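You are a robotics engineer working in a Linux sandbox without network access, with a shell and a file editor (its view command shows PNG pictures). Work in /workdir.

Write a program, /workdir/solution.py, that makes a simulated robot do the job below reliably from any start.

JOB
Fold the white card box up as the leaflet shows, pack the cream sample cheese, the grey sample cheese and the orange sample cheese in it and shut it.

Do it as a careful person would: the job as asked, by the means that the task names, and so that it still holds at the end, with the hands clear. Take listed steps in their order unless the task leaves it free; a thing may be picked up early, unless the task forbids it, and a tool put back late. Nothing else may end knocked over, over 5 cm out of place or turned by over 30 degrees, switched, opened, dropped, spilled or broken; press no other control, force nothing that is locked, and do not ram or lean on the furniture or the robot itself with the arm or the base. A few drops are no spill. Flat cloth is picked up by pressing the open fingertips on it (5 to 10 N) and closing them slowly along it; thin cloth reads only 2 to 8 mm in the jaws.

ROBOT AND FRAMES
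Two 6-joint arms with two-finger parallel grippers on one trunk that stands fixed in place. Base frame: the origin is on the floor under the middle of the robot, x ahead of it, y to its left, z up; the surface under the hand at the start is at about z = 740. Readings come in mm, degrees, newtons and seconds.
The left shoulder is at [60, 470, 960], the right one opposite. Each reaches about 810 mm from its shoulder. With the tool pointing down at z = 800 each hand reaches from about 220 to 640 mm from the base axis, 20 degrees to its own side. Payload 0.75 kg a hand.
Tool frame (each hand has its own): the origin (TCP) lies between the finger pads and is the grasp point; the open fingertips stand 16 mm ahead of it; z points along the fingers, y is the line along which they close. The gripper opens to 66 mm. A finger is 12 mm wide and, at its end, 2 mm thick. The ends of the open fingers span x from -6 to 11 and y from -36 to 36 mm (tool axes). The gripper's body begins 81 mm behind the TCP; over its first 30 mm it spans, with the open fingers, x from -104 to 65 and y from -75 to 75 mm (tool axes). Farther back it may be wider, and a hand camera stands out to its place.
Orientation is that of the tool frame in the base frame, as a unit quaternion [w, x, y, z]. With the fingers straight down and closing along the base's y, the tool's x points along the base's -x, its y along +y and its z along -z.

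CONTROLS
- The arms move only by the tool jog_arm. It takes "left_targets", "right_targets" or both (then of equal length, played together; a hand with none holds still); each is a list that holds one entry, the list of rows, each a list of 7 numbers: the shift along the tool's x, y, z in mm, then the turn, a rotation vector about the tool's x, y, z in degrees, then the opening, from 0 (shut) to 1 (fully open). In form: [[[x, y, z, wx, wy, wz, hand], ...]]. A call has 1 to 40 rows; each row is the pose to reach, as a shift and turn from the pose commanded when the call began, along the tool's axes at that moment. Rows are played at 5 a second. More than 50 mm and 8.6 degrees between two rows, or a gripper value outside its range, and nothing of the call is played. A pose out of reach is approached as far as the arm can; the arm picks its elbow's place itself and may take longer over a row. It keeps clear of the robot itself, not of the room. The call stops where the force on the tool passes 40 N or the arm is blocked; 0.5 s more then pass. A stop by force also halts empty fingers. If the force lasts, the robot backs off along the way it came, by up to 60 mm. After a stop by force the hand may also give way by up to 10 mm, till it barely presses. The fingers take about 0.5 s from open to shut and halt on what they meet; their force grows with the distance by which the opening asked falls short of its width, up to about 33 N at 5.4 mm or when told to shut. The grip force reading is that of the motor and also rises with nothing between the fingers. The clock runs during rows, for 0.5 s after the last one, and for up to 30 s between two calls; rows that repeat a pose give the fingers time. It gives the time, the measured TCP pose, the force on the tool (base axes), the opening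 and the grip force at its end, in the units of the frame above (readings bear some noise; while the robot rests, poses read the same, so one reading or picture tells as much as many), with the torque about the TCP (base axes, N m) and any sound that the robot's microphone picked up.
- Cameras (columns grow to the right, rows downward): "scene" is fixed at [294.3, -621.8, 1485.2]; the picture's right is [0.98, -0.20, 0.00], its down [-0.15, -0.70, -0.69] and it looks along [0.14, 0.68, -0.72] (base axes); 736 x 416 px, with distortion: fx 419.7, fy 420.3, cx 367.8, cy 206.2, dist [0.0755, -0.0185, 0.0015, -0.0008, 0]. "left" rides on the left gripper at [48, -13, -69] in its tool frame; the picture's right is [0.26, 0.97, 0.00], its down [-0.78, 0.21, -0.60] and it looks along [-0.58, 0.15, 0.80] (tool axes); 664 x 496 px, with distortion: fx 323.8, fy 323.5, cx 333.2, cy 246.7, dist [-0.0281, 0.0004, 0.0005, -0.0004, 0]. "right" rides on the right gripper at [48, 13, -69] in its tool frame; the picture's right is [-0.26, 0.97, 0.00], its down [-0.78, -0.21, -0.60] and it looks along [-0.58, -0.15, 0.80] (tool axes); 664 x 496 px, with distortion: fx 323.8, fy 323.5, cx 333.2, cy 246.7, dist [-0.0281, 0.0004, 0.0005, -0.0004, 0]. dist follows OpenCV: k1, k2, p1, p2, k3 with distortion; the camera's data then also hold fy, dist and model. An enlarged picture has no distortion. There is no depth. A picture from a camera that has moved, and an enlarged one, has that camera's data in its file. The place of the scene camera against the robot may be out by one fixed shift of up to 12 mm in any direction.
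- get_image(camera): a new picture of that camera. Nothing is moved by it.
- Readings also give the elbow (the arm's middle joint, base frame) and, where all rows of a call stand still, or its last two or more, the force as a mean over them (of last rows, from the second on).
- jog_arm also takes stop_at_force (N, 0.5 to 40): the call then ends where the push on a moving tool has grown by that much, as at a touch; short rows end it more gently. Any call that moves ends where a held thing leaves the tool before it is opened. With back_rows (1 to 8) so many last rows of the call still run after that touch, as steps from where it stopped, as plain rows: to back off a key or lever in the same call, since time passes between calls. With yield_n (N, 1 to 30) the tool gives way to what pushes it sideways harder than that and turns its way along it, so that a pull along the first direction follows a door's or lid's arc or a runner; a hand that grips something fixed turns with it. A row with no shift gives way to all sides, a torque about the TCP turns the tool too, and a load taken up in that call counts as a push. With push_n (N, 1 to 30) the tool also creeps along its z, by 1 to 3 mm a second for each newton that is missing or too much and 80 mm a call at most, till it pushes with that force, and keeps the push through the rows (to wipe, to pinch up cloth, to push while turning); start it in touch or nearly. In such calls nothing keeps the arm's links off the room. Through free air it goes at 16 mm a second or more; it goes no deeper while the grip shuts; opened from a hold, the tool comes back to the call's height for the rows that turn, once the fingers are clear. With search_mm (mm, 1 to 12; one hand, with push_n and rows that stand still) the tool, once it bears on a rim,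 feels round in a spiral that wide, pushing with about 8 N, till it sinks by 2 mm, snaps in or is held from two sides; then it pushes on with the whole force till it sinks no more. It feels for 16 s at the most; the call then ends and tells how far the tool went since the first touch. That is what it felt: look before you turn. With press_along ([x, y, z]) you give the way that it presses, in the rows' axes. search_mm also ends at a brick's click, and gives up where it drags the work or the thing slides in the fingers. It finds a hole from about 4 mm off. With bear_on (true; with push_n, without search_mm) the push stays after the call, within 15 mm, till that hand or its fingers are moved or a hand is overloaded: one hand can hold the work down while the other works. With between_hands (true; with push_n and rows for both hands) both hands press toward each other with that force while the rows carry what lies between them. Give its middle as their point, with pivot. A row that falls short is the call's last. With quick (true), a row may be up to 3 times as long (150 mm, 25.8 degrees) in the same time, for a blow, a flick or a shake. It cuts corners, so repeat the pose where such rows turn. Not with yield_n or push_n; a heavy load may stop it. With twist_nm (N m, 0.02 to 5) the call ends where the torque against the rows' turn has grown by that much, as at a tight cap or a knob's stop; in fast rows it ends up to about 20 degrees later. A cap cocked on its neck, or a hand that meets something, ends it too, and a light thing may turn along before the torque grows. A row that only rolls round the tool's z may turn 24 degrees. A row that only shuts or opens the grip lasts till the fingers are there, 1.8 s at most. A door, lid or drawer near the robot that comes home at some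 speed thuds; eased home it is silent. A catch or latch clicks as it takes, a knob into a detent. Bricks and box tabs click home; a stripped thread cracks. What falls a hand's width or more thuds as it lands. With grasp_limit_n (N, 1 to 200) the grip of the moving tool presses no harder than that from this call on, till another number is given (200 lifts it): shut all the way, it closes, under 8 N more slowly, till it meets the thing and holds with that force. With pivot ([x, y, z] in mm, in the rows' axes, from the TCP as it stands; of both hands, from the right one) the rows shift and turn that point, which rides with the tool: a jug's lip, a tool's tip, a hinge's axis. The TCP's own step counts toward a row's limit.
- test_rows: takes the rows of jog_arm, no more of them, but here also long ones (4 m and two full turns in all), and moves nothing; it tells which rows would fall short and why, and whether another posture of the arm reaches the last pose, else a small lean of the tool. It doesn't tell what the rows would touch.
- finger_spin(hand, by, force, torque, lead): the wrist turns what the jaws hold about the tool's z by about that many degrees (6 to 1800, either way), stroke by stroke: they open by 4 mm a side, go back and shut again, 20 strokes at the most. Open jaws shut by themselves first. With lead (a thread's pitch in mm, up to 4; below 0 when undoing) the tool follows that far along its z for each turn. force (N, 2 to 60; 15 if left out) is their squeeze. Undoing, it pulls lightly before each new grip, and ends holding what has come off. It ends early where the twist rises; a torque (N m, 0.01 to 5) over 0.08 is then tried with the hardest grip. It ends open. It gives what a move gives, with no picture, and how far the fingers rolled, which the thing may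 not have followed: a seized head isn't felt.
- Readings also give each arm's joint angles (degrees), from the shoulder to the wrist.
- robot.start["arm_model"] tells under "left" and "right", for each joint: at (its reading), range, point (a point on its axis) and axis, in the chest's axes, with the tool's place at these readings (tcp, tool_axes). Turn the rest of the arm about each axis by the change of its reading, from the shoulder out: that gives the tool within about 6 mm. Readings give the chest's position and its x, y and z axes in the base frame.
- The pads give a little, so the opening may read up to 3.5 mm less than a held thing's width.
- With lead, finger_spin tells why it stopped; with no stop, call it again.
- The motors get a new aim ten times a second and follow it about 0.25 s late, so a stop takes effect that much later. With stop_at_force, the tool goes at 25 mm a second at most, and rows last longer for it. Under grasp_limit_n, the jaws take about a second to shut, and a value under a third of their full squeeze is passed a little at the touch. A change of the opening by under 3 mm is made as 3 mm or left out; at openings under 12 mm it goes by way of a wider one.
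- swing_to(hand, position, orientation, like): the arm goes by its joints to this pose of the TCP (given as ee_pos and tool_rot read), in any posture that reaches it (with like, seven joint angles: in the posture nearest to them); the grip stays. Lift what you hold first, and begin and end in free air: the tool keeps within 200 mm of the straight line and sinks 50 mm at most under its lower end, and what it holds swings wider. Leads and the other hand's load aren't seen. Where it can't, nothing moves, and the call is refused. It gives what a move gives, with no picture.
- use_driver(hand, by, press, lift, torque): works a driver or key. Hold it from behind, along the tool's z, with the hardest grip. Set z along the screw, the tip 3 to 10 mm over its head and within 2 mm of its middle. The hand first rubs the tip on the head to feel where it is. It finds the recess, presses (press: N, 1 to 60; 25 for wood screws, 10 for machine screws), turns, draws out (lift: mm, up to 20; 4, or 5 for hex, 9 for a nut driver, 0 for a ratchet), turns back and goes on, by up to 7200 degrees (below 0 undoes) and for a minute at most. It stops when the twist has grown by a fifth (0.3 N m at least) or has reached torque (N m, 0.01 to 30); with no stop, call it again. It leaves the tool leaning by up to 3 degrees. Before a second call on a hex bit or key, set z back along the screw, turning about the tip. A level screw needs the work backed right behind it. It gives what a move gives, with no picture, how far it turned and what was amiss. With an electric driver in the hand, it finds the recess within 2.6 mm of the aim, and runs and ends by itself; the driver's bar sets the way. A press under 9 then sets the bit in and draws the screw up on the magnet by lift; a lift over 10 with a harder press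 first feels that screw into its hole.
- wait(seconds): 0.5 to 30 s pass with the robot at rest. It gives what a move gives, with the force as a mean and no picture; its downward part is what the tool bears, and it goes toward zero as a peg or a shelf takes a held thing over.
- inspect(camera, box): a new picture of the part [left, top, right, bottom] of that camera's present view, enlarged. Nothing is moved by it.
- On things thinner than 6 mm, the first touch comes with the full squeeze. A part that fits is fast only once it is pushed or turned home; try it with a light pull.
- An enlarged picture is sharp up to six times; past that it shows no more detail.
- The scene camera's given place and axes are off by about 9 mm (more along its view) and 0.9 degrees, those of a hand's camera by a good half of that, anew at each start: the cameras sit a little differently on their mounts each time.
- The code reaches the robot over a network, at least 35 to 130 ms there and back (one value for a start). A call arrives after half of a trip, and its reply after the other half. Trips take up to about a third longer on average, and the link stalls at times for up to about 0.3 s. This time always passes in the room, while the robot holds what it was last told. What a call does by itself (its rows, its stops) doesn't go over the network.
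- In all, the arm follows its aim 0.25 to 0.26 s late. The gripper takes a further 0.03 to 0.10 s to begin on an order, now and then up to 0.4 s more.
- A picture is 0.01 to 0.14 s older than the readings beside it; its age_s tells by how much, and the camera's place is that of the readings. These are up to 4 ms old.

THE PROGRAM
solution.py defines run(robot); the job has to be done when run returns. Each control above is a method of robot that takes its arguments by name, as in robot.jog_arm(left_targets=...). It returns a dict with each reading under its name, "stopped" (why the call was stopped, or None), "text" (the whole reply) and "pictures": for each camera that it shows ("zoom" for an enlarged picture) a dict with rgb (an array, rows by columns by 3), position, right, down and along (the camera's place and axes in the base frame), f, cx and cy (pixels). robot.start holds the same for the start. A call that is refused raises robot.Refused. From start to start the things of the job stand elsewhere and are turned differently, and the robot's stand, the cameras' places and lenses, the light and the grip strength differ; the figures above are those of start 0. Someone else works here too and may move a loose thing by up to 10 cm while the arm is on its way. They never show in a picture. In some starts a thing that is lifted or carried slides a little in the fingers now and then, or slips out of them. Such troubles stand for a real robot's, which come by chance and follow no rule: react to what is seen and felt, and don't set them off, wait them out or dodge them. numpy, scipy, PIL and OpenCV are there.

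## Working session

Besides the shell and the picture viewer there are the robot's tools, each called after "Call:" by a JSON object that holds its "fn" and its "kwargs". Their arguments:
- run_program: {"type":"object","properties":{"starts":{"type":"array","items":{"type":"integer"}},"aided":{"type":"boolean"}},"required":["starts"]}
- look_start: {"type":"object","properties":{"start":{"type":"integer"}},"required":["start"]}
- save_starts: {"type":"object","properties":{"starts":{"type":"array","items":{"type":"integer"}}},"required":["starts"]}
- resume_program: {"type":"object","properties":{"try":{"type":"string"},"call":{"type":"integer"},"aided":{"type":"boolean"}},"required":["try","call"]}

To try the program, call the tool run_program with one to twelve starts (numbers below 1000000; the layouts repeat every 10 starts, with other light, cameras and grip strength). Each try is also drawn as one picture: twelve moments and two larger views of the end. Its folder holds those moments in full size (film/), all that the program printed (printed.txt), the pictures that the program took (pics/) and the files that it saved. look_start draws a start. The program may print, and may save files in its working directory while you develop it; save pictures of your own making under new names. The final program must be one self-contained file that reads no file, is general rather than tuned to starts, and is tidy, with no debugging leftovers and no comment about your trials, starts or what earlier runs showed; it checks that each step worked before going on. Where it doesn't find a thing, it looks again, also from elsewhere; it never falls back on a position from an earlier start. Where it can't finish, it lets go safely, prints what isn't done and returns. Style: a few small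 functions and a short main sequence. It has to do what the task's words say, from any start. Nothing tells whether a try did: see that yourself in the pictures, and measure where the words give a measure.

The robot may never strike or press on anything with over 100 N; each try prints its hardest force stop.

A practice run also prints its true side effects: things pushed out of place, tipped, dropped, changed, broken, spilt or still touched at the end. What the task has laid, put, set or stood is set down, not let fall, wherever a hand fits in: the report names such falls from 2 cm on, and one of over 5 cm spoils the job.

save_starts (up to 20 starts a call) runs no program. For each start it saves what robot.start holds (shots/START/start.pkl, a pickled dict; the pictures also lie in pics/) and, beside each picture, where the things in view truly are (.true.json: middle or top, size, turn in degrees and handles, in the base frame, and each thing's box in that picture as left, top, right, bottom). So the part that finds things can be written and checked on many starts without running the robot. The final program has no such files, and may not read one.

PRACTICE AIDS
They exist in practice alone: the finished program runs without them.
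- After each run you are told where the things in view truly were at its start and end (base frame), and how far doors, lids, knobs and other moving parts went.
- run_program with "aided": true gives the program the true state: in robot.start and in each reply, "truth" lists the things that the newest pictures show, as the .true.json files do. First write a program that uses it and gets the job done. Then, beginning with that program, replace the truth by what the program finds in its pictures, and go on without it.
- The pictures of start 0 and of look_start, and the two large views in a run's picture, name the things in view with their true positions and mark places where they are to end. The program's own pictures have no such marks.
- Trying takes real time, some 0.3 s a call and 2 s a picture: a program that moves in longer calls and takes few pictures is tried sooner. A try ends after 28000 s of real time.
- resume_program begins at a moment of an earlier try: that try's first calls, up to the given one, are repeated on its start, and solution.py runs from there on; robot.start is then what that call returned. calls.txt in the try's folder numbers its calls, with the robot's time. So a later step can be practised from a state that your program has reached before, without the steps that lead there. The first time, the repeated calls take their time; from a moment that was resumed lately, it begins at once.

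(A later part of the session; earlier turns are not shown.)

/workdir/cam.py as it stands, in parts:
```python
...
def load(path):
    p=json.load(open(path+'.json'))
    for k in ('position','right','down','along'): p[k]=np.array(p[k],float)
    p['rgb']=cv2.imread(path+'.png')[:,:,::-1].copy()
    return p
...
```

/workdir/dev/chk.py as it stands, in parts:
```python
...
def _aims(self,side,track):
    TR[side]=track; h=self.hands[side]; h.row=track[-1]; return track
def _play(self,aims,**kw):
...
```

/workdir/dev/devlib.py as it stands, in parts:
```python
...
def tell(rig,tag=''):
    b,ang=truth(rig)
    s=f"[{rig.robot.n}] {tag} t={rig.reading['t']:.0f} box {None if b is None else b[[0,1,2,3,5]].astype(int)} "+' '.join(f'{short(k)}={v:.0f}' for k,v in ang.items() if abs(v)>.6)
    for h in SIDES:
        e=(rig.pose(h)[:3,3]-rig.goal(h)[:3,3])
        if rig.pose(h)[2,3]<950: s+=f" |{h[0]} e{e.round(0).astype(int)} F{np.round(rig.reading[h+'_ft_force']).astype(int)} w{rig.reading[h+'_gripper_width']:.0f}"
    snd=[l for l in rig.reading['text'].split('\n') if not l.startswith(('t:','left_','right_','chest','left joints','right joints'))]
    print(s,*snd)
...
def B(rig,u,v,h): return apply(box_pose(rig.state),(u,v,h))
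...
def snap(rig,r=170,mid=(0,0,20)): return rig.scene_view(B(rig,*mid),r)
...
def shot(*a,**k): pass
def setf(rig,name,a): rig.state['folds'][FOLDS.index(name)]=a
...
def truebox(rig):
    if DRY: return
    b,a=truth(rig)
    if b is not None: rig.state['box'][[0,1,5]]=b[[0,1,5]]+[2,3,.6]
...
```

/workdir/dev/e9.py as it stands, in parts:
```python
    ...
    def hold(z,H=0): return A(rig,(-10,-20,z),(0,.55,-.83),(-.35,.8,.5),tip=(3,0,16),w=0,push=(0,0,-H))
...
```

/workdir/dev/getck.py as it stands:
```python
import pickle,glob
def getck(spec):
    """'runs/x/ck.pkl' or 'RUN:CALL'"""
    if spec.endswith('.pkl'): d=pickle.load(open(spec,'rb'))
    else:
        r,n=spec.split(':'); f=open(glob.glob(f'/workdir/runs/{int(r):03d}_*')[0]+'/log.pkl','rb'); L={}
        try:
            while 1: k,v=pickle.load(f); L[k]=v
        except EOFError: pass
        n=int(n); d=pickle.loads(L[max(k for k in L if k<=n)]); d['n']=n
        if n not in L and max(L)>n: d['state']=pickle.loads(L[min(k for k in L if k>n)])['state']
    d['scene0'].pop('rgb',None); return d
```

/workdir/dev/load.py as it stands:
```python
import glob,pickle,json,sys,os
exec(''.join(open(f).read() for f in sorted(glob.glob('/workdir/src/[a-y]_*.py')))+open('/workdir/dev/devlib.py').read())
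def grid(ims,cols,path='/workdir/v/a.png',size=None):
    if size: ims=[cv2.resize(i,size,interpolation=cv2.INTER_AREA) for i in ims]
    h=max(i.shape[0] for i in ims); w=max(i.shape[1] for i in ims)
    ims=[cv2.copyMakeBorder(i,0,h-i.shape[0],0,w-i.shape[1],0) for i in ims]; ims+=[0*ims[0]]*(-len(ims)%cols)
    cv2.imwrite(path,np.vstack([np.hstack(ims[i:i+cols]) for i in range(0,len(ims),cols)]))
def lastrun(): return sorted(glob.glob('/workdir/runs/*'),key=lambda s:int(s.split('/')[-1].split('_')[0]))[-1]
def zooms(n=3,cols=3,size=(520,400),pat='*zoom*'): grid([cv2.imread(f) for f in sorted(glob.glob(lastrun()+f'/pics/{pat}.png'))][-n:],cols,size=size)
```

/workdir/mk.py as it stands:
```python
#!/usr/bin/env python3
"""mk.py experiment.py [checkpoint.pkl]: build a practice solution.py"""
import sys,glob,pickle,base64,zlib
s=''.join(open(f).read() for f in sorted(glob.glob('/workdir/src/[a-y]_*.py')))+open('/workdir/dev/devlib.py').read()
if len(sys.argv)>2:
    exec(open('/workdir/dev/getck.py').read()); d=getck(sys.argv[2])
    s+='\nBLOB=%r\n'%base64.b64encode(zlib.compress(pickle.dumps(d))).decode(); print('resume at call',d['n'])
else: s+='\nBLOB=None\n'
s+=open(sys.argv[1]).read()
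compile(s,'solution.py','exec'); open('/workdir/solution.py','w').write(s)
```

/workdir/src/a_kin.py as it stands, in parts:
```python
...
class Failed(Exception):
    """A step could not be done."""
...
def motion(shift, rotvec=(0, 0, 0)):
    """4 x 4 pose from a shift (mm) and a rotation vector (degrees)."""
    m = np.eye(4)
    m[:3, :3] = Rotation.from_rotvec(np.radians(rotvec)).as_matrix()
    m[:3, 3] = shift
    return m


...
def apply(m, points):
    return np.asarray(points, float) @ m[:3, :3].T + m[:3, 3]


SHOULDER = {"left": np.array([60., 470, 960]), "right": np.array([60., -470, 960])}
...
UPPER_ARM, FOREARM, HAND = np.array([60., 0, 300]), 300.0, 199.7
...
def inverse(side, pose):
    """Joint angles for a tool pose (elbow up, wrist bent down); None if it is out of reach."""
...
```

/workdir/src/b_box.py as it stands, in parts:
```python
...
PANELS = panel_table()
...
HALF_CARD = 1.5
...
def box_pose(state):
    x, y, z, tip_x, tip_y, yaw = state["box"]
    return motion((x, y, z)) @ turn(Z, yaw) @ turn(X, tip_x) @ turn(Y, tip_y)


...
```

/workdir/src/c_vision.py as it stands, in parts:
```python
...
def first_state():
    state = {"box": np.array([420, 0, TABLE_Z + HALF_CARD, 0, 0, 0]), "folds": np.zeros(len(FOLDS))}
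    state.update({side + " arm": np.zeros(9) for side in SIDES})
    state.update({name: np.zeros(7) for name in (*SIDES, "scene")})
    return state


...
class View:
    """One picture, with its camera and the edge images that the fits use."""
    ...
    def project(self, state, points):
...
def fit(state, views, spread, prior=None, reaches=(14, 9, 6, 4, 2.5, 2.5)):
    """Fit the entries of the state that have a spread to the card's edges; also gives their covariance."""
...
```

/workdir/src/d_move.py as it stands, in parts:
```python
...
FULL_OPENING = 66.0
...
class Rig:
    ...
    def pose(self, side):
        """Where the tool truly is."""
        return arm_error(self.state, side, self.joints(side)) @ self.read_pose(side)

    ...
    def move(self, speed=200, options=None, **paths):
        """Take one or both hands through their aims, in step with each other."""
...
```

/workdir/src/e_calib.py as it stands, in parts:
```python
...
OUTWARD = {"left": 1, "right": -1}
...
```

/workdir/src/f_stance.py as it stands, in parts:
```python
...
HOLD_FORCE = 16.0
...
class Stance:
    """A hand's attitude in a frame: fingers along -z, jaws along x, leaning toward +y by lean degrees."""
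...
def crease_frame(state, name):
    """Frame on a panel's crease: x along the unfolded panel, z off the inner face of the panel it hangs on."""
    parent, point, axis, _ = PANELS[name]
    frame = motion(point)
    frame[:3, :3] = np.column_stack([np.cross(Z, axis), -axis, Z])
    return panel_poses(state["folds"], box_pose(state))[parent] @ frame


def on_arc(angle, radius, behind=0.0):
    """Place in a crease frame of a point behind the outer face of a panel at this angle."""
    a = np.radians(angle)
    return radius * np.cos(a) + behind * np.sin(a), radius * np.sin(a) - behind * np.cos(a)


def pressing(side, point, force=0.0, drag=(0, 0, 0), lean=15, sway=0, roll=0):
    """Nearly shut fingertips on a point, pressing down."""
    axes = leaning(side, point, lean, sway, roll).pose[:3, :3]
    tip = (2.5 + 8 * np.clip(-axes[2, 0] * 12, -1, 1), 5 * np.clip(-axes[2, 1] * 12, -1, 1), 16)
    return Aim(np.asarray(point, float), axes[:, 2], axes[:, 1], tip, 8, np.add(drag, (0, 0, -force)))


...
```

Call:
{"fn": "resume_program", "kwargs": {"try": "023_start0", "call": 40, "aided": true}}

```text
start 0: the program ran to its end; ended at 108 s after 29 calls; force stops 0; side effects: none; picture: runs/025_start0/film.png
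truly, at the start (base frame, mm): white card box middle [449.0, 17.0, 741.0], turned 172.0 degrees; cream sample cheese middle [337.0, 265.0, 759.0], turned 144.0 degrees; white card box inside top [448.0, 15.0, 743.0], turned 172.0 degrees; grey sample cheese middle [674.0, 209.0, 758.0], turned 148.0 degrees; orange sample cheese middle [491.0, 255.0, 757.0], turned -140.0 degrees; white card box right back ear middle [334.0, -74.0, 741.0], turned to 0.0 degrees (shut 90.0, open 0.0); white card box back wall middle [434.0, -89.0, 741.0], turned to -0.0 degrees (shut 90.0, open 0.0); white card box right side middle [348.0, 31.0, 741.0], turned to -0.0 degrees (shut 90.0, open 0.0); white card box right lid wing middle [330.0, -179.0, 741.0], turned to 0.0 degrees (shut 90.0, open 0.0); white card box lid middle [420.0, -189.0, 741.0], turned to 0.0 degrees (shut 90.0, open 0.0); white card box left back ear middle [534.0, -102.0, 741.0], turned to 0.0 degrees (shut 90.0, open 0.0); white card box inner wall middle [471.0, 177.0, 741.0], turned to 0.0 degrees (shut 90.0, open 0.0); white card box right front ear middle [363.0, 137.0, 741.0], turned to -0.0 degrees (shut 90.0, open 0.0); white card box left lid wing middle [510.0, -204.0, 741.0], turned to 0.0 degrees (shut 90.0, open 0.0); white card box wall top middle [467.0, 149.0, 741.0], turned to -0.0 degrees (shut 90.0, open 0.0); white card box left side middle [549.0, 3.0, 741.0], turned to -0.0 degrees (shut 90.0, open 0.0)
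truly, at the end (base frame, mm): white card box middle [419.0, -39.0, 742.0], turned 177.0 degrees; cream sample cheese middle [337.0, 265.0, 759.0], turned 144.0 degrees; white card box inside top [419.0, -40.0, 743.0], turned 177.0 degrees; grey sample cheese middle [674.0, 209.0, 758.0], turned 148.0 degrees; orange sample cheese middle [491.0, 255.0, 757.0], turned -140.0 degrees; white card box right lid wing middle [319.0, -245.0, 742.0], turned to 1.0 degrees (shut 90.0, open 0.0); white card box lid middle [410.0, -246.0, 741.0], turned to 0.4 degrees (shut 90.0, open 0.0); white card box right back ear middle [313.0, -140.0, 744.0], turned to 0.4 degrees (shut 90.0, open 0.0); white card box lid flap middle [405.0, -342.0, 742.0], turned to 1.2 degrees (shut 90.0, open 0.0); white card box back wall middle [414.0, -145.0, 742.0], turned to -0.5 degrees (shut 90.0, open 0.0); white card box left lid wing middle [500.0, -253.0, 742.0], turned to 0.8 degrees (shut 90.0, open 0.0); white card box left back ear middle [515.0, -149.0, 742.0], turned to 0.3 degrees (shut 90.0, open 0.0); white card box right side middle [318.0, -34.0, 744.0], turned to 4.9 degrees (shut 90.0, open 0.0); white card box left side middle [520.0, -43.0, 742.0], turned to 0.1 degrees (shut 90.0, open 0.0); white card box right front ear middle [323.0, 73.0, 744.0], turned to 0.0 degrees (shut 90.0, open 0.0); white card box front wall middle [423.0, 67.0, 742.0], turned to 0.1 degrees (shut 90.0, open 0.0)
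truly, parts that move: white card box right back ear turns from 90 (shut) to 0 (open) degrees: 0 at the start, 0 to 0.4 on the way, 0.4 at the end; white card box back wall turns from 90 (shut) to 0 (open) degrees: -0 at the start, -0.5 to 0.1 on the way, -0.5 at the end; white card box right side turns from 90 (shut) to 0 (open) degrees: -0 at the start, -0 to 19.4 on the way, 4.9 at the end; white card box right lid wing turns from 90 (shut) to 0 (open) degrees: 0 at the start, 0 to 1 on the way, 1 at the end; white card box lid turns from 90 (shut) to 0 (open) degrees: 0 at the start, 0 to 0.4 on the way, 0.4 at the end; white card box left back ear turns from 90 (shut) to 0 (open) degrees: 0 at the start, 0 to 0.6 on the way, 0.3 at the end; white card box inner wall turns from 90 (shut) to 0 (open) degrees: 0 at the start, 0 to 0 on the way, -0 at the end; white card box right front ear turns from 90 (shut) to 0 (open) degrees: -0 at the start, -0 to 0.1 on the way, 0 at the end
trial ('side', -1) -3 13 5
  down a=0.1 w=66.0 [-10.2   2.1] [56.7 -1.4] 0.1 [ -4. -10.  19.] [414. -44.]
  squeeze a=0.1 w=57.5 [-9.8  1.8] [48.7 -0.3] 6.8 [ -6. -11.  18.] [413. -44.]
  roll 0 a=3.2 w=57.5 [-9.7  2. ] [48.8  2.5] 6.4 [ -5. -11.  17.] [413. -44.]
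  roll 3 a=6.8 w=57.4 [-9.9  2.1] [48.4  5.6] 5.8 [ -7. -11.  17.] [413. -44.]
  roll 6 a=9.9 w=57.2 [-9.7  1.9] [48.2  8.1] 5.6 [ -7. -12.  18.] [413. -44.]
  roll 8 a=-0.0 w=55.3 [-10.    2.1] [45.8  9.8] 0.1 [-6. -8. 16.] [413. -44.]
  roll 10 a=0.2 w=42.2 [-7.8  2.2] [34.8  9.4] 0.0 [-4. -8. 13.] [411. -43.]
  rest 0.5
trial ('side', -1) -3 18 10
  down a=0.5 w=66.0 [-9.2  2. ] [57.7 -0.9] 0.1 [ -4. -11.  24.] [414. -43.]
  squeeze a=0.6 w=56.8 [-9.2  2.1] [48.6 -0.3] 9.0 [-2. -8. 22.] [413. -42.]
  roll 0 a=4.5 w=56.8 [-9.2  2.1] [48.6  2.9] 9.4 [ -7. -11.  23.] [413. -42.]
  roll 6 a=11.2 w=56.4 [-9.2  1.8] [47.8  8.4] 7.8 [ -8. -12.  23.] [413. -42.]
  roll 10 a=15.4 w=56.2 [-9.1  2. ] [47.1 12.3] 8.7 [-10. -13.  23.] [413. -42.]
  roll 14 a=19.4 w=55.7 [-9.1  1.9] [45.9 15.7] 7.8 [-10. -13.  23.] [413. -42.]
  roll 18 a=4.7 w=36.7 [-7.9  2.2] [28.1 13.3] 0.1 [-2. -3. 17.] [412. -42.]
  rest 4.7
trial ('wing', -1) -3 16 8
  down a=0.2 w=66.0 [-13.4   2.2] [53.5 -1.5] 0.1 [-2. -5. 19.] [416. -40.]
  squeeze a=0.2 w=65.0 [-13.    2.2] [52.9 -1.3] 6.8 [-4. -4. 18.] [416. -40.]
  roll 30 a=0.2 w=34.1 [-9.5  2.7] [21.4 19.3] 0.0 [-5. -2. 10.] [414. -41.]
  rest 1.0
```

```bash
cd /workdir && python3 -c "
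exec(open('dev/load.py').read()); zooms(3,3,(480,370))"
```

```text
(no output)
```

View /workdir/v/a.png

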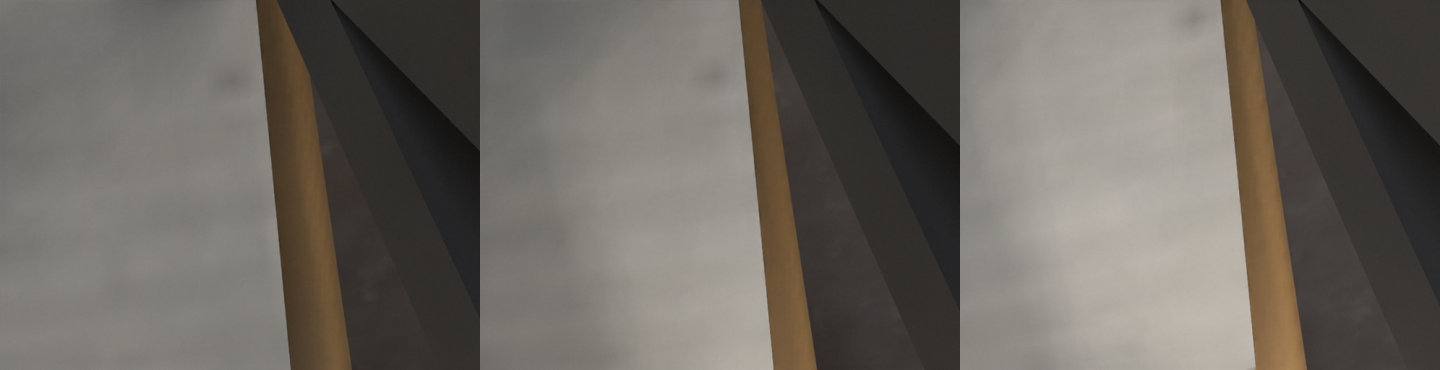

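```bash
cd /workdir && cat >> src/f_stance.py <<'EOF'


class Hold:
    """One hand that pins the card to the table while the other works."""

    def __init__(self, rig, side, spot, force=HOLD_FORCE, **attitude):
        self.rig, self.side, self.force, self.attitude = rig, side, force, attitude
        self.point = apply(box_pose(rig.state), (*spot, HALF_CARD))

    def aim(self, height=0.0, share=1.0, drag=(0, 0, 0)):
        return pressing(self.side, self.point + height * Z, self.force * share, drag, **self.attitude)

    def __enter__(self):
        self.rig.move(**{self.side: [self.aim(90, 0), self.aim(12, 0)]})
        self.rig.move(50, **{self.side: [self.aim(0, share) for share in (0, 0.5, 1)]})
        return self

    def __exit__(self, failure, *_):
        if failure is None:
            self.rig.move(150, **{self.side: [self.aim(0, 0.5), self.aim(0, 0), self.aim(15, 0), self.aim(90, 0)]})

    def against(self, speed, side, aims, options=None):
        """Move the other hand, and take up the sideways push that it gives."""
        self.rig.move(speed, options, **{side: aims, self.side: [self.aim(drag=aim.push * [-1, -1, 0]) for aim in aims]})


def pry_up(rig, side, stance, length, y, roll=28, force=15.0):
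    """Pin the card beside a crease with one finger, and lift the panel's edge with the other till it stays up."""
    def aim(z, turned, width=FULL_OPENING, press=0.0, grip=None):
        return stance.aim(pin, z, -1, width, turned, y, (0, -press), grip)

    def span(turned):
        return -pin * np.cos(np.radians(turned)) + np.sqrt(length ** 2 - (pin * np.sin(np.radians(turned))) ** 2)

    pin = (length - 60.5) * 0.75 - 3
    rig.move(**{side: [aim(70, 0)]})
    for level in (-3, -3, -2.5, -3.5, -2, -3):
        rig.move(**{side: [aim(14, level)]})
        rig.move(40, **{side: [aim(HALF_CARD, level, press=share * force) for share in (0, 0.5, 1)]})
        rig.move(40, {"grasp_limit_n": 10}, **{side: [aim(HALF_CARD, level + i / 20, span(0), force, 0) for i in range(4)]})
        note(rig, "squeeze")
        rig.move(60, **{side: [aim(HALF_CARD, turned, span(turned), force, 0) for turned in np.linspace(2, roll, 7)]})
        note(rig, "rolled")
        held = rig.reading[side + "_gripper_width"] > length - 4
        rig.move(80, {"grasp_limit_n": 200}, **{side: [aim(HALF_CARD, roll, press=force / 3), aim(HALF_CARD, roll), aim(14, roll)]})
        if held:
            return rig.move(**{side: [aim(45, roll / 2)]})
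    raise Failed("the edge of a panel could not be lifted")


def crease_push(angle, radius, stiffness):
    """The force in a crease frame that holds a panel at this angle."""
    force = stiffness * np.radians(6 + 0.45 * angle) * 1000 / radius
    return -force * np.sin(np.radians(angle)), force * np.cos(np.radians(angle))


def sweep(hold, side, stance, length, y, start, top, roll=-18, stiffness=0.24):
    """Put a fingertip under a lifted panel and carry it round to the angle top."""
    def aim(angle, clear=0.0):
        ramp = np.radians(min(5 - roll, 90 - angle))
        overlap = np.interp(angle, (start, 60), (length * np.sin(np.radians(start)) - 1.5, 13))
        x, z = np.array(on_arc(angle, length, HALF_CARD + clear)) - overlap * np.array([np.sin(ramp), np.cos(ramp)])
        x -= np.interp(angle, (start, 70), (4, 0))
        return stance.aim(x, z, 1, 26, roll, y, crease_push(angle, length - 8, stiffness * (clear == 0)))

    beyond = [stance.aim(length + 10, z, 1, 26, roll, y) for z in (60, 20, 1)]
    hold.rig.move(**{side: beyond[:2]})
    hold.rig.move(50, **{side: beyond[2:]})
    note(hold.rig, "beyond")
    hold.against(70, side, [aim(angle) for angle in np.linspace(start, top, 14)])
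    note(hold.rig, "top")
    back = [aim(angle, 6) for angle in np.linspace(top - 10, top / 2, 5)]
    hold.against(120, side, back + [stance.aim(length / 2, 85, 1, 26, roll, y)])


def fold_ear(hold, side, s, end, lean, facing):
    """Swing an ear in with one finger and pinch it onto its wall, so that it springs back to a right angle."""
    frame = box_pose(hold.rig.state) @ motion((s * 76.5, end * 78.4, 0), (0, 0, 90 - 90 * s))
    stance = Stance(frame, -s * end * lean, facing)

    def aim(inner, along, outer, z=32, push=0.0):
        return stance.aim(inner, z, -1, outer - inner, 0, s * end * along, (push, 0))

    hold.rig.move(**{side: [aim(30, 38, 38, 90), aim(30, 38, 38)]})
    hold.rig.move(80, **{side: [aim(5, 40, 30), aim(-18, 30, 28), aim(-30, 10, 27), aim(-30, -12, 20), aim(-22, -28, 8)]})
    note(hold.rig, "swung")
    hold.rig.move(60, {"grasp_limit_n": 12}, **{side: [aim(-12, -33, 4), aim(-2, -34, 0), aim(-2, -34.2, -1), aim(-2, -34.4, -1)]})
    note(hold.rig, "pinched")
    hold.rig.move(120, {"grasp_limit_n": 200}, **{side: [aim(-22, -28, 12), aim(-30, -12, 24), aim(-30, 14, 27), aim(-30, 20, 27, 90)]})
EOF
cat >> dev/devlib.py <<'EOF'
QUIET=set()
def note(rig,tag):
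    if tag not in QUIET: tell(rig,'  '+tag)
EOF
python3 - <<'EOF'
s=open('/workdir/dev/chk.py').read()
s=s.replace("TR[side]=track; h=self.hands[side]; h.row=track[-1]; return track","TR[side]=track; h=self.hands[side]; h.row=track[-1]; self.reading[side+'_gripper_width']=60; return track")
open('/workdir/dev/chk.py','w').write(s)
EOF
cat > dev/e15.py <<'EOF'
def main(rig):
    truebox(rig)
    pry_up(rig,'right',Stance(crease_frame(rig.state,('side',1)),10,-1),49.5,-55); tell(rig,'far'); truebox(rig)
    pry_up(rig,'right',Stance(crease_frame(rig.state,('side',-1)),0,1),49.5,45); tell(rig,'near'); truebox(rig)
    rig.move(right=[pressing('right',B(rig,-30,-90,90))])
    with Hold(rig,'left',(0,25),lean=25,sway=-20,roll=20) as hold:
        tell(rig,'hold'); truebox(rig)
        sweep(hold,'right',Stance(crease_frame(rig.state,('side',1)),30,-1),49.5,-45,12,137,roll=-15); setf(rig,('side',1),70); tell(rig,'far up'); shot(rig); truebox(rig)
        sweep(hold,'right',Stance(crease_frame(rig.state,('side',-1)),-3,1),49.5,45,12,137); setf(rig,('side',-1),70); tell(rig,'near up'); shot(rig); truebox(rig)
        for s in (-1,1):
            fold_ear(hold,'right',s,-1,5,-s); setf(rig,('back ear',s),90); tell(rig,'ear'); truebox(rig)
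        snap(rig)
EOF
python3 dev/chk.py dev/e15.py 23:40
```

```text
  squeeze    t=79  |r.f+ s+:-1 |r.f- s+:-1
  rolled     t=82 rq4=29
far          t=84 rq4=30
  squeeze    t=89  |r.f+ s-:-1 |r.f- s-:-1
  rolled     t=91 
near         t=94 
hold         t=101 hh=3 |l.f+ floor:1 |l.f- floor:2
FAILED the right hand cannot reach [541. -91. 765.]
```

```bash
cd /workdir && cat > dev/t10.py <<'EOF'
exec(open('/workdir/dev/load.py').read())
st=first_state(); 
def info(side,aim):
    w=aim.pose[:3,3]-HAND*aim.pose[:3,2]-SHOULDER[side]; q=inverse(side,aim.pose)
    return f'{np.linalg.norm(w):.0f}'+('  --   ' if q is None else f'/{q[1]:.0f}/{abs(q[4]):.0f} ')
for bx,by in((408,-50),(400,-70)):
  st['box'][:2]=bx,by; print(bx,by)
  for y in(-45,-60):
    for lean in(20,30,40):
        print(y,lean,*[info('right',Stance(crease_frame(st,('side',1)),lean,-1).aim(57,1,1,26,roll,y)) for roll in(-5,-10,-15,-20)])
EOF
python3 dev/t10.py; grep -n "range" -m3 start0/*.json start0/*.txt 2>/dev/null | head; python3 -c "
import pickle; d=pickle.load(open('shots/0/start.pkl','rb')); print([(j['range']) for j in d['arm_model']['right']['joints']] if 'joints' in d['arm_model']['right'] else d['arm_model']['right'])"
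```

```text
408 -50
-45 20 577/62/65  592  --    607  --    623  --   
-45 30 558/59/57  573/62/65  587  --    602  --   
-45 40 543/57/53  556/60/60  570/64/66  583  --   
-60 20 569/60/64  584/65/73  600  --    615  --   
-60 30 551/57/57  566/61/64  581/65/72  595  --   
-60 40 536/56/53  550/59/60  564/62/66  577/66/73 
400 -70
-45 20 559/57/61  575/62/70  590  --    606  --   
-45 30 541/55/55  556/58/62  571/62/70  586  --   
-45 40 527/54/52  540/57/58  554/60/65  568/64/71 
-60 20 552/56/60  567/60/68  583/64/77  599  --   
-60 30 534/54/54  550/57/62  565/61/69  580/65/77 
-60 40 521/53/52  534/56/58  548/59/65  562/62/71 
{'at': [54.59, 28.71, 0.0, 61.34, 0.03, 91.33, 54.08], 'range': [[-175.0, 175.0], [-104.0, 70.0], [0.0, 0.0], [2.0, 178.0], [-175.0, 175.0], [-105.0, 126.0], [-175.0, 175.0]], 'point': [[60.0, -470.0, -48.1], [60.0, -470.0, 0.0], [60.0, -470.0, 0.0], [173.8, -310.0, 234.5], [289.6, -147.0, 234.3], [347.6, -65.4, 234.2], [346.1, -67.5, 129.5]], 'axis': [[0.0, 0.0, 1.0], [-0.8151, 0.5794, 0.0], [0.0, 0.0, 0.0], [-0.8151, 0.5794, 0.0], [0.5794, 0.8151, -0.0009], [-0.8151, 0.5794, 0.0005], [-0.0145, -0.0194, -0.9997]], 'slides': [False, False, False, False, False, False, False], 'tcp': [344.8, -69.3, 34.5], 'tool_axes': [[-0.9999, -0.008, 0.0138], [-0.0083, 0.9998, -0.0193], [-0.0137, -0.0194, -0.9997]]}
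```

```bash
cd /workdir && cat > dev/t11.py <<'EOF'
exec(open('/workdir/dev/load.py').read())
ims=[]
for k in range(10):
    d=pickle.load(open(f'shots/{k}/start.pkl','rb')); v=View('scene',d['pictures']['scene'])
    T=json.load(open(f'shots/{k}/pics/000_scene.true.json')); T=T if isinstance(T,list) else T['things']
    b=[t for t in T if t['name']=='white card box'][0]
    st=first_state(); st['box'][[0,1,5]]=*b['centre'][:2],b['yaw']%360-180
    st,_=fit(st,[v],{'scene':[10,10,10,1,1,1,.4]},reaches=(10,6,4,2.5))
    xs=np.arange(150,760,2.); ys=np.arange(420,-560,-2.)
    P=np.stack([*np.meshgrid(xs,ys),np.full((len(ys),len(xs)),740.)],-1)
    im=cv2.remap(v.rgb,np.float32(v.project(st,P)),None,1).astype(np.uint8)[...,::-1].copy()
    wood=(im[...,2].astype(float)/(im[...,0]+10.)>1.5)&(im[...,2]>70)
    e=[int(xs[np.argmax(wood[int((420-y)/2)])]) for y in (-450,-400,-300,-200,-100,0,100)]
    print(k,b['centre'][:2],e,'camera',v.pose[:3,3].round())
    st['box'][[0,1,5]]=400,-75,0
    for n in PANELS:
        o=apply(box_pose(st),np.c_[PANELS[n][3],np.zeros(len(PANELS[n][3]))]); cv2.polylines(im,[np.int32(np.c_[(o[:,0]-150)/2,(420-o[:,1])/2])],True,(255,0,0),1)
    ims.append(im)
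grid(ims,5)
EOF
python3 dev/t11.py
```

```text
0 [449.0, 17.0] [596, 440, 288, 288, 288, 288, 290] camera [ 294. -622. 1485.]
1 [393.0, -31.0] [292, 282, 282, 486, 518, 528, 528] camera [ 110. -676. 1452.]
2 [441.0, 24.0] [636, 476, 282, 280, 282, 284, 556] camera [ 250. -478. 1606.]
3 [489.0, -54.0] [360, 304, 280, 280, 282, 320, 360] camera [ 105. -531. 1511.]
4 [446.0, 40.0] [196, 196, 190, 194, 216, 214, 202] camera [  -4.  459. 1609.]
5 [462.0, -30.0] [460, 370, 282, 282, 282, 282, 282] camera [ 167. -674. 1379.]
6 [419.0, -2.0] [436, 280, 280, 492, 530, 282, 282] camera [ 258. -647. 1489.]
7 [481.0, -2.0] [332, 334, 334, 332, 332, 610, 330] camera [ 227.  696. 1850.]
8 [337.0, -13.0] [414, 260, 234, 458, 468, 468, 464] camera [ 187. -554. 1513.]
9 [486.0, 1.0] [392, 296, 280, 280, 280, 280, 282] camera [ 121. -592. 1392.]
```

View /workdir/v/a.png

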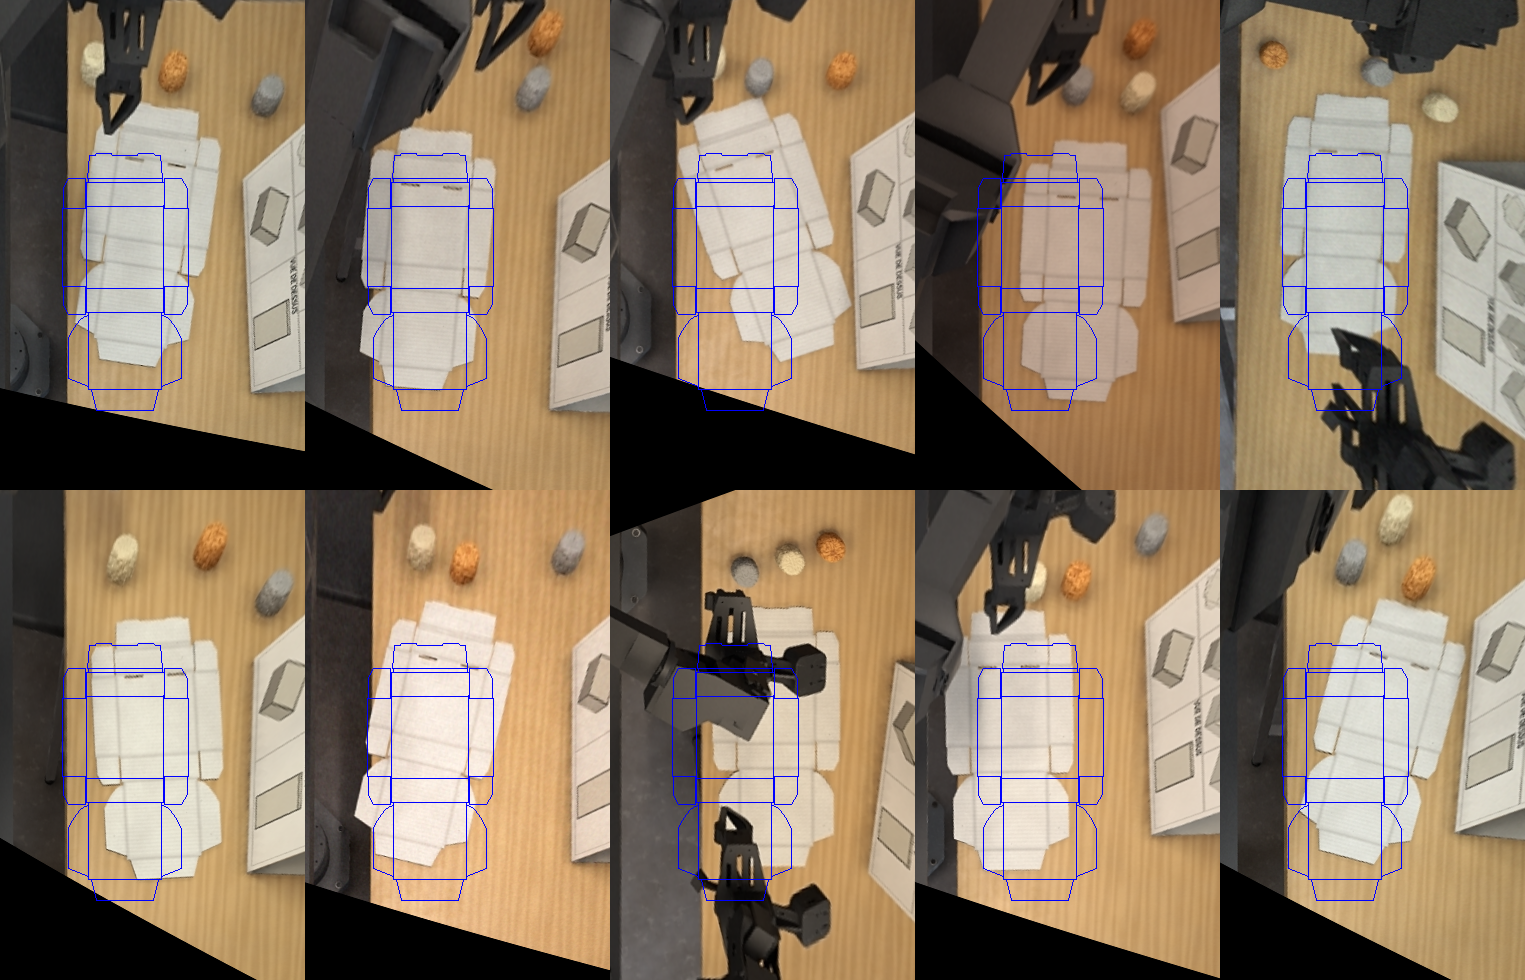

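```bash
cd /workdir && sed -i "s/B(rig,-30,-90,90)/B(rig,0,-150,90)/; s/('side',1)),30,-1),49.5,-45,12,137,roll=-15/('side',1)),42,-1),49.5,-58,12,137,roll=-12/" dev/e15.py && python3 dev/chk.py dev/e15.py 23:40
```

```text
  squeeze    t=79  |r.f+ s+:-1 |r.f- s+:-1
  rolled     t=82 rq4=29
far          t=84 rq4=30
  squeeze    t=89  |r.f+ s-:-1 |r.f- s-:-1
  rolled     t=91 
near         t=94 
hold         t=101  |l.f+ floor:1 |l.f- floor:2
  beyond     t=105 rtable=29 |l.f+ floor:1 |l.f- floor:2
  top        t=109 rtable=29 |l.f+ floor:1 |l.f- floor:2
far up       t=111  |l.f+ floor:1 |l.f- floor:2
  beyond     t=114 rstand=4 hh=22 |l.f+ floor:1 |l.f- floor:2
  top        t=118 rstand=13 hh=4 |l.f+ floor:1 |l.f- floor:2
near up      t=120 hh=6 |l.f+ floor:1 |l.f- floor:2
  swung      t=124 hh=10 |l.f+ floor:1 |l.f- floor:2 |r.f+ s-:-1
  pinched    t=126 hh=4 |l.f+ floor:1 |l.f- floor:2
ear          t=128 hh=10 |l.f+ floor:1 |l.f- floor:2
  swung      t=132 hh=1 |l.f+ floor:1 |l.f- floor:2 |r.f- s+:-1
  pinched    t=134 hh=2 |l.f+ floor:1 |l.f- floor:2
ear          t=136 hh=0 |l.f+ floor:1 |l.f- floor:2
```

```bash
cd /workdir && python3 - <<'EOF'
s=open('src/f_stance.py').read()
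a=s.index('class Hold:'); b=s.index('    def __enter__')
s=s[:a]+'''class Hold:
    """One hand that pins the card to the table while the other works."""

    def __init__(self, rig, side, spot, lean=35, facing=1, roll=0, force=HOLD_FORCE):
        self.rig, self.side, self.force, self.roll = rig, side, force, roll
        self.stance = Stance(box_pose(rig.state) @ motion((*spot, HALF_CARD)), -OUTWARD[side] * lean, facing)

    def aim(self, height=0.0, share=1.0, drag=(0, 0, 0)):
        aim = self.stance.aim(0, height, 0, 8, self.roll)
        aim.push = np.add(drag, (0, 0, -self.force * share))
        return aim

'''+s[b:]
s=s.replace('''        return stance.aim(x, z, 1, 26, roll, y, crease_push(angle, length - 8, stiffness * (clear == 0)))

    beyond = [stance.aim(length + 10, z, 1, 26, roll, y) for z in (60, 20, 1)]''','''        return stance.aim(x, z, 1, np.interp(angle, (40, 100), (62, 26)), roll, y,
                          crease_push(angle, length - 8, stiffness * (clear == 0)))

    beyond = [stance.aim(length + 10, z, 1, 62, roll, y) for z in (60, 20, 1)]''')
s=s.replace("roll=-18,","roll=-12,")
open('src/f_stance.py','w').write(s)
EOF
sed -i "s/Hold(rig,'left',(0,25),lean=25,sway=-20,roll=20)/Hold(rig,'left',(0,35),35,FL)/; s/('side',-1)),-3,1),49.5,45/('side',-1)),-8,FN),49.5,52/; s/fold_ear(hold,'right',s,-1,5,-s)/fold_ear(hold,'right',s,-1,LE,FE*s)/" dev/e15.py
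for o in "1,1,10,-1" "-1,-1,10,1"; do cp dev/e15.py /tmp/e.py; echo "FL,FN,LE,FE=$o" >> /tmp/e.py; python3 dev/chk.py /tmp/e.py 23:40 | sed 's/|l.f. floor:.//g' | tail -n +7; done
```

```text
hold         t=102   
  beyond     t=106   
  top        t=109   
far up       t=111   
  beyond     t=115   
  top        t=118 hh=13  
near up      t=121 hh=22  
  swung      t=125 hh=21   |r.f+ s-:-1
  pinched    t=126 hh=24  
ear          t=128 hh=23  
  swung      t=133 hh=21   |r.f- s+:-1
  pinched    t=134 hh=24  
ear          t=136 hh=23  
hold         t=101   
  beyond     t=105   
  top        t=109   
far up       t=111   
  beyond     t=124   
  top        t=127   
near up      t=129   
  swung      t=133    |r.f- s-:-1
  pinched    t=135   
ear          t=137   
  swung      t=141    |r.f+ s+:-1
  pinched    t=143   
ear          t=145   
```

```bash
cd /workdir && echo "FL,FN,LE,FE=-1,1,10,-1" >> dev/e15.py; python3 dev/chk.py dev/e15.py 23:40 | sed 's/|l.f. floor:.//g' | grep "=.*=" ; ./mk.py dev/e15.py 23:40
```

```text
  rolled     t=82 rq4=29
far          t=84 rq4=30
  top        t=118 hh=27  
resume at call 40
```

Call:
{"fn": "resume_program", "kwargs": {"try": "023_start0", "call": 40, "aided": true}}

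```text
start 0: the program ran to its end; ended at 166 s after 50 calls; force stops 0; side effects: none; picture: runs/026_start0/film.png
truly, at the start (base frame, mm): white card box middle [449.0, 17.0, 741.0], turned 172.0 degrees; cream sample cheese middle [337.0, 265.0, 759.0], turned 144.0 degrees; white card box inside top [448.0, 15.0, 743.0], turned 172.0 degrees; grey sample cheese middle [674.0, 209.0, 758.0], turned 148.0 degrees; orange sample cheese middle [491.0, 255.0, 757.0], turned -140.0 degrees; white card box right back ear middle [334.0, -74.0, 741.0], turned to 0.0 degrees (shut 90.0, open 0.0); white card box back wall middle [434.0, -89.0, 741.0], turned to -0.0 degrees (shut 90.0, open 0.0); white card box right side middle [348.0, 31.0, 741.0], turned to -0.0 degrees (shut 90.0, open 0.0); white card box right lid wing middle [330.0, -179.0, 741.0], turned to 0.0 degrees (shut 90.0, open 0.0); white card box lid middle [420.0, -189.0, 741.0], turned to 0.0 degrees (shut 90.0, open 0.0); white card box left back ear middle [534.0, -102.0, 741.0], turned to 0.0 degrees (shut 90.0, open 0.0); white card box inner wall middle [471.0, 177.0, 741.0], turned to 0.0 degrees (shut 90.0, open 0.0); white card box right front ear middle [363.0, 137.0, 741.0], turned to -0.0 degrees (shut 90.0, open 0.0); white card box left lid wing middle [510.0, -204.0, 741.0], turned to 0.0 degrees (shut 90.0, open 0.0); white card box wall top middle [467.0, 149.0, 741.0], turned to -0.0 degrees (shut 90.0, open 0.0); white card box left side middle [549.0, 3.0, 741.0], turned to -0.0 degrees (shut 90.0, open 0.0)
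truly, at the end (base frame, mm): white card box middle [413.0, -45.0, 741.0], turned 172.0 degrees; cream sample cheese middle [337.0, 265.0, 759.0], turned 144.0 degrees; white card box inside top [412.0, -47.0, 743.0], turned 172.0 degrees; grey sample cheese middle [674.0, 209.0, 758.0], turned 148.0 degrees; orange sample cheese middle [491.0, 255.0, 757.0], turned -140.0 degrees; white card box left back ear middle [478.0, -160.0, 766.0], turned to 11.6 degrees (shut 90.0, open 0.0); white card box right side middle [328.0, -34.0, 765.0], turned to 69.6 degrees (shut 90.0, open 0.0); white card box left side middle [497.0, -57.0, 765.0], turned to 69.0 degrees (shut 90.0, open 0.0); white card box front wall middle [427.0, 60.0, 742.0], turned to 0.8 degrees (shut 90.0, open 0.0); white card box right front ear middle [343.0, 73.0, 764.0], turned to -1.2 degrees (shut 90.0, open 0.0); white card box back wall middle [398.0, -151.0, 741.0], turned to -0.0 degrees (shut 90.0, open 0.0); white card box wall top middle [431.0, 88.0, 742.0], turned to 0.4 degrees (shut 90.0, open 0.0); white card box left front ear middle [512.0, 49.0, 764.0], turned to -1.0 degrees (shut 90.0, open 0.0); white card box inner wall middle [435.0, 115.0, 743.0], turned to -0.0 degrees (shut 90.0, open 0.0); white card box left lid wing middle [474.0, -266.0, 742.0], turned to 0.5 degrees (shut 90.0, open 0.0); white card box right back ear middle [315.0, -138.0, 765.0], turned to 1.9 degrees (shut 90.0, open 0.0)
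truly, parts that move: white card box right back ear turns from 90 (shut) to 0 (open) degrees: 0 at the start, -6.3 to 2 on the way, 1.9 at the end; white card box back wall turns from 90 (shut) to 0 (open) degrees: -0 at the start, -0 to 0.5 on the way, -0 at the end; white card box right side turns from 90 (shut) to 0 (open) degrees: -0 at the start, -0 to 138.8 on the way, 69.6 at the end; white card box right lid wing turns from 90 (shut) to 0 (open) degrees: 0 at the start, 0 to 0.3 on the way, 0.3 at the end; white card box lid turns from 90 (shut) to 0 (open) degrees: 0 at the start, -0.2 to 0 on the way, -0 at the end; white card box left back ear turns from 90 (shut) to 0 (open) degrees: 0 at the start, -2.2 to 12.8 on the way, 11.6 at the end; white card box inner wall turns from 90 (shut) to 0 (open) degrees: 0 at the start, 0 to 0 on the way, -0 at the end; white card box right front ear turns from 90 (shut) to 0 (open) degrees: -0 at the start, -6.3 to -0 on the way, -1.2 at the end
2 -2  4] w16
[54]   squeeze t=97 box [414 -46 741   0  -5] s+=4 |r e[1 0 1] F[ 7  6 14] w54
[55]   rolled t=100 box [413 -48 741   0  -6] s+=9 |r e[-5 -4 -6] F[7 6 5] w32
[59]   squeeze t=106 box [413 -47 743   1  -7] s+=6 |r e[ 2 -1  2] F[ 8  6 13] w47
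[60]   rolled t=108 box [411 -47 741   0  -8] s+=35 |r e[-1 -4 -2] F[9 7 7] w46
[62] far t=111 box [406 -47 741   0  -9] s+=12 |r e[ 0 -2 -4] F[-12 -11   3] w66
[66]   squeeze t=116 box [406 -47 741   0  -9] s-=1 s+=12 |r e[ 2 -2  1] F[-6 -9 22] w59
[67]   rolled t=119 box [406 -47 741   0  -9] s-=36 s+=12 |r e[ 1 -1  0] F[-10 -10  22] w55
[69] near t=121 box [407 -46 741   0  -9] s-=12 s+=12 |r e[1 2 0] F[ 9 11 -4] w66
[72] hold t=129 box [408 -47 741   0  -9] s-=12 s+=12 |l e[-3 -2 -1] F[-4  4 20] w8 |r e[ 1 -1  5] F[ 6  5 -3] w9
[74]   beyond t=132 box [408 -47 741   0  -9] s+=12 s-=12 |l e[-3 -2 -1] F[-4  5 19] w8 |r e[ 2 -2 -2] F[-13  -6   8] w62
[75]   top t=136 box [407 -48 741   0 -10] be+=-2 s+=136 fe+=-2 s-=12 |l e[-3 -3 -1] F[-4  0 23] w9 |r e[-3  0  2] F[14  4  0] w27
[76] far up t=138 box [407 -48 741   0 -10] be+=-1 s+=69 s-=12 fe+=-1 |l e[-3 -2 -1] F[-4  2 21] w9 |r e[ 0  0 -2] F[-2 -1 -6] w26
[78]   beyond t=142 box [407 -48 741   0 -10] s-=12 s+=69 fe+=-1 be+=-1 |l e[-3 -2 -1] F[-4  2 21] w9 |r e[-1  1 -2] F[1 2 4] w62
[79]   top t=145 box [409 -48 741   0  -9] s-=139 be-=-6 fe-=-6 s+=69 fe+=-1 be+=-1 |l e[-3 -2 -1] F[ 1  1 17] w8 |r e[ 5 -3  2] F[-12  -9  12] w27
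[80] near up t=148 box [409 -48 741   0  -9] s-=70 s+=69 fe+=-1 be+=-1 |l e[-3 -2 -1] F[-7  4 20] w8 |r e[1 0 3] F[ 0  0 -6] w26
[82]   swung t=152 box [418 -41 741   0  -6] s-=111 be-=1 front=1 fe-=-1 s+=69 fe+=-1 be+=-1 |l e[ 5  4 -1] F[-3  5 21] w8 |r e[-3 -2 -3] F[ -9 -12   3] w30
[83]   pinched t=153 box [418 -41 741   0  -6] s-=97 be-=1 front=1 fe-=-1 s+=69 fe+=-1 be+=-1 |l e[ 5  4 -1] F[-3  4 21] w8 |r e[-1 -1 -1] F[ -7 -10   3] w12
[84] ear t=155 box [419 -42 741   0  -6] front=1 be-=2 s-=70 s+=69 fe-=-1 fe+=-1 be+=-1 |l e[ 5  4 -1] F[ 2  1 19] w8 |r e[0 0 2] F[-2 -1 -7] w57
[86]   swung t=160 box [422 -39 741   0  -3] be+=13 front=1 s+=98 s-=70 fe+=-1 fe-=-1 |l e[ 7  7 -1] F[ 2  2 21] w9 |r e[ 27 -40  -1] F[-14 -24   8] w30
[87]   pinched t=162 box [426 -36 741   0   0] be+=13 front=1 s-=70 s+=82 fe-=-1 fe+=-1 |l e[ 9  9 -1] F[ 2  3 22] w9 |r e[ 27 -37  -1] F[-12 -21   6] w0
[88] ear t=164 box [412 -44 741   0  -8] front=1 be+=12 s-=70 s+=69 fe-=-1 fe+=-1 be-=2 |l e[ 0  1 -1] F[ 0  0 20] w9 |r e[ 2 -3 -1] F[-1 -1 -6] w57
```

```bash
cd /workdir && ls runs/026_start0/film runs/026_start0/pics; head -c 1500 runs/026_start0/printed.txt; tail -n 12 runs/026_start0/calls.txt | cut -c1-150; python3 -c "
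exec(open('dev/load.py').read()); zooms(1,1,(900,700))"
```

```text
runs/026_start0/film:
00_72s.png
01_78s.png
02_91s.png
03_97s.png
04_103s.png
05_108s.png
06_123s.png
07_131s.png
08_138s.png
09_148s.png
10_166s.png
11_166s.png

runs/026_start0/pics:
055_zoom.json
055_zoom.png
116_zoom.json
116_zoom.png
[44]   squeeze t=80 box [416 -44 741   0  -3] rim=1 |r e[2 0 1] F[ 9  8 11] w58
[45]   rolled t=83 box [419 -46 742   0  -4] s+=2 rim=1 |r e[-8 -4 -7] F[3 2 1] w23
[49]   squeeze t=88 box [415 -45 741   0  -4] s+=2 |r e[ 1 -1  1] F[-2  0 13] w54
[50]   rolled t=91 box [419 -47 741   0  -5] s+=4 |r e[-9 -4 -9] F[-2 -2  4] w16
[54]   squeeze t=97 box [414 -46 741   0  -5] s+=4 |r e[1 0 1] F[ 7  6 14] w54
[55]   rolled t=100 box [413 -48 741   0  -6] s+=9 |r e[-5 -4 -6] F[7 6 5] w32
[59]   squeeze t=106 box [413 -47 743   1  -7] s+=6 |r e[ 2 -1  2] F[ 8  6 13] w47
[60]   rolled t=108 box [411 -47 741   0  -8] s+=35 |r e[-1 -4 -2] F[9 7 7] w46
[62] far t=111 box [406 -47 741   0  -9] s+=12 |r e[ 0 -2 -4] F[-12 -11   3] w66
[66]   squeeze t=116 box [406 -47 741   0  -9] s-=1 s+=12 |r e[ 2 -2  1] F[-6 -9 22] w59
[67]   rolled t=119 box [406 -47 741   0  -9] s-=36 s+=12 |r e[ 1 -1  0] F[-10 -10  22] w55
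[69] near t=121 box [407 -46 741   0  -9] s-=12 s+=12 |r e[1 2 0] F[ 9 11 -4] w66
[72] hold t=129 box [408 -47 741   0  -9] s-=12 s+=12 |l e[-3 -2 -1] F[-4  4 20] w8 |r e[ 1 -1  5] F[ 6  5 -3] w9
[74]   beyond t=132 box [408 -47 741   0  -9] s+=12 s-=12 |l e[-3 -2 -1] F[-4  5 19] w8 |r e[ 2 -2 -2] F[-13  -6   8] w62
[75]   top t=136 box [407 -48 741   0 -10] be+=-2 s+=136 fe+=-2 s-=12 |l e[-3 -3 -1] F[-4  0 23] w9 |r e[-3  0  2] F[14  4  0] w27
[76] far up t=138 box [407 -48 741   0 -10] be+=-1 s+=69 s-=12 fe+=-1 |l e[-3 -2 -1] F[-4  2 21] w9 |r e[ 0  0 -2] F[-2 -1 -6] w26
[78]   bey79 145.3 s jog_arm
80 147.8 s jog_arm
81 149.2 s jog_arm
82 151.8 s jog_arm
83 153.2 s jog_arm
84 155.2 s jog_arm
85 157.4 s jog_arm
86 160.1 s jog_arm
87 162.1 s jog_arm
88 164.1 s jog_arm
89 164.2 s inspect
90 166.1 s jog_arm
```

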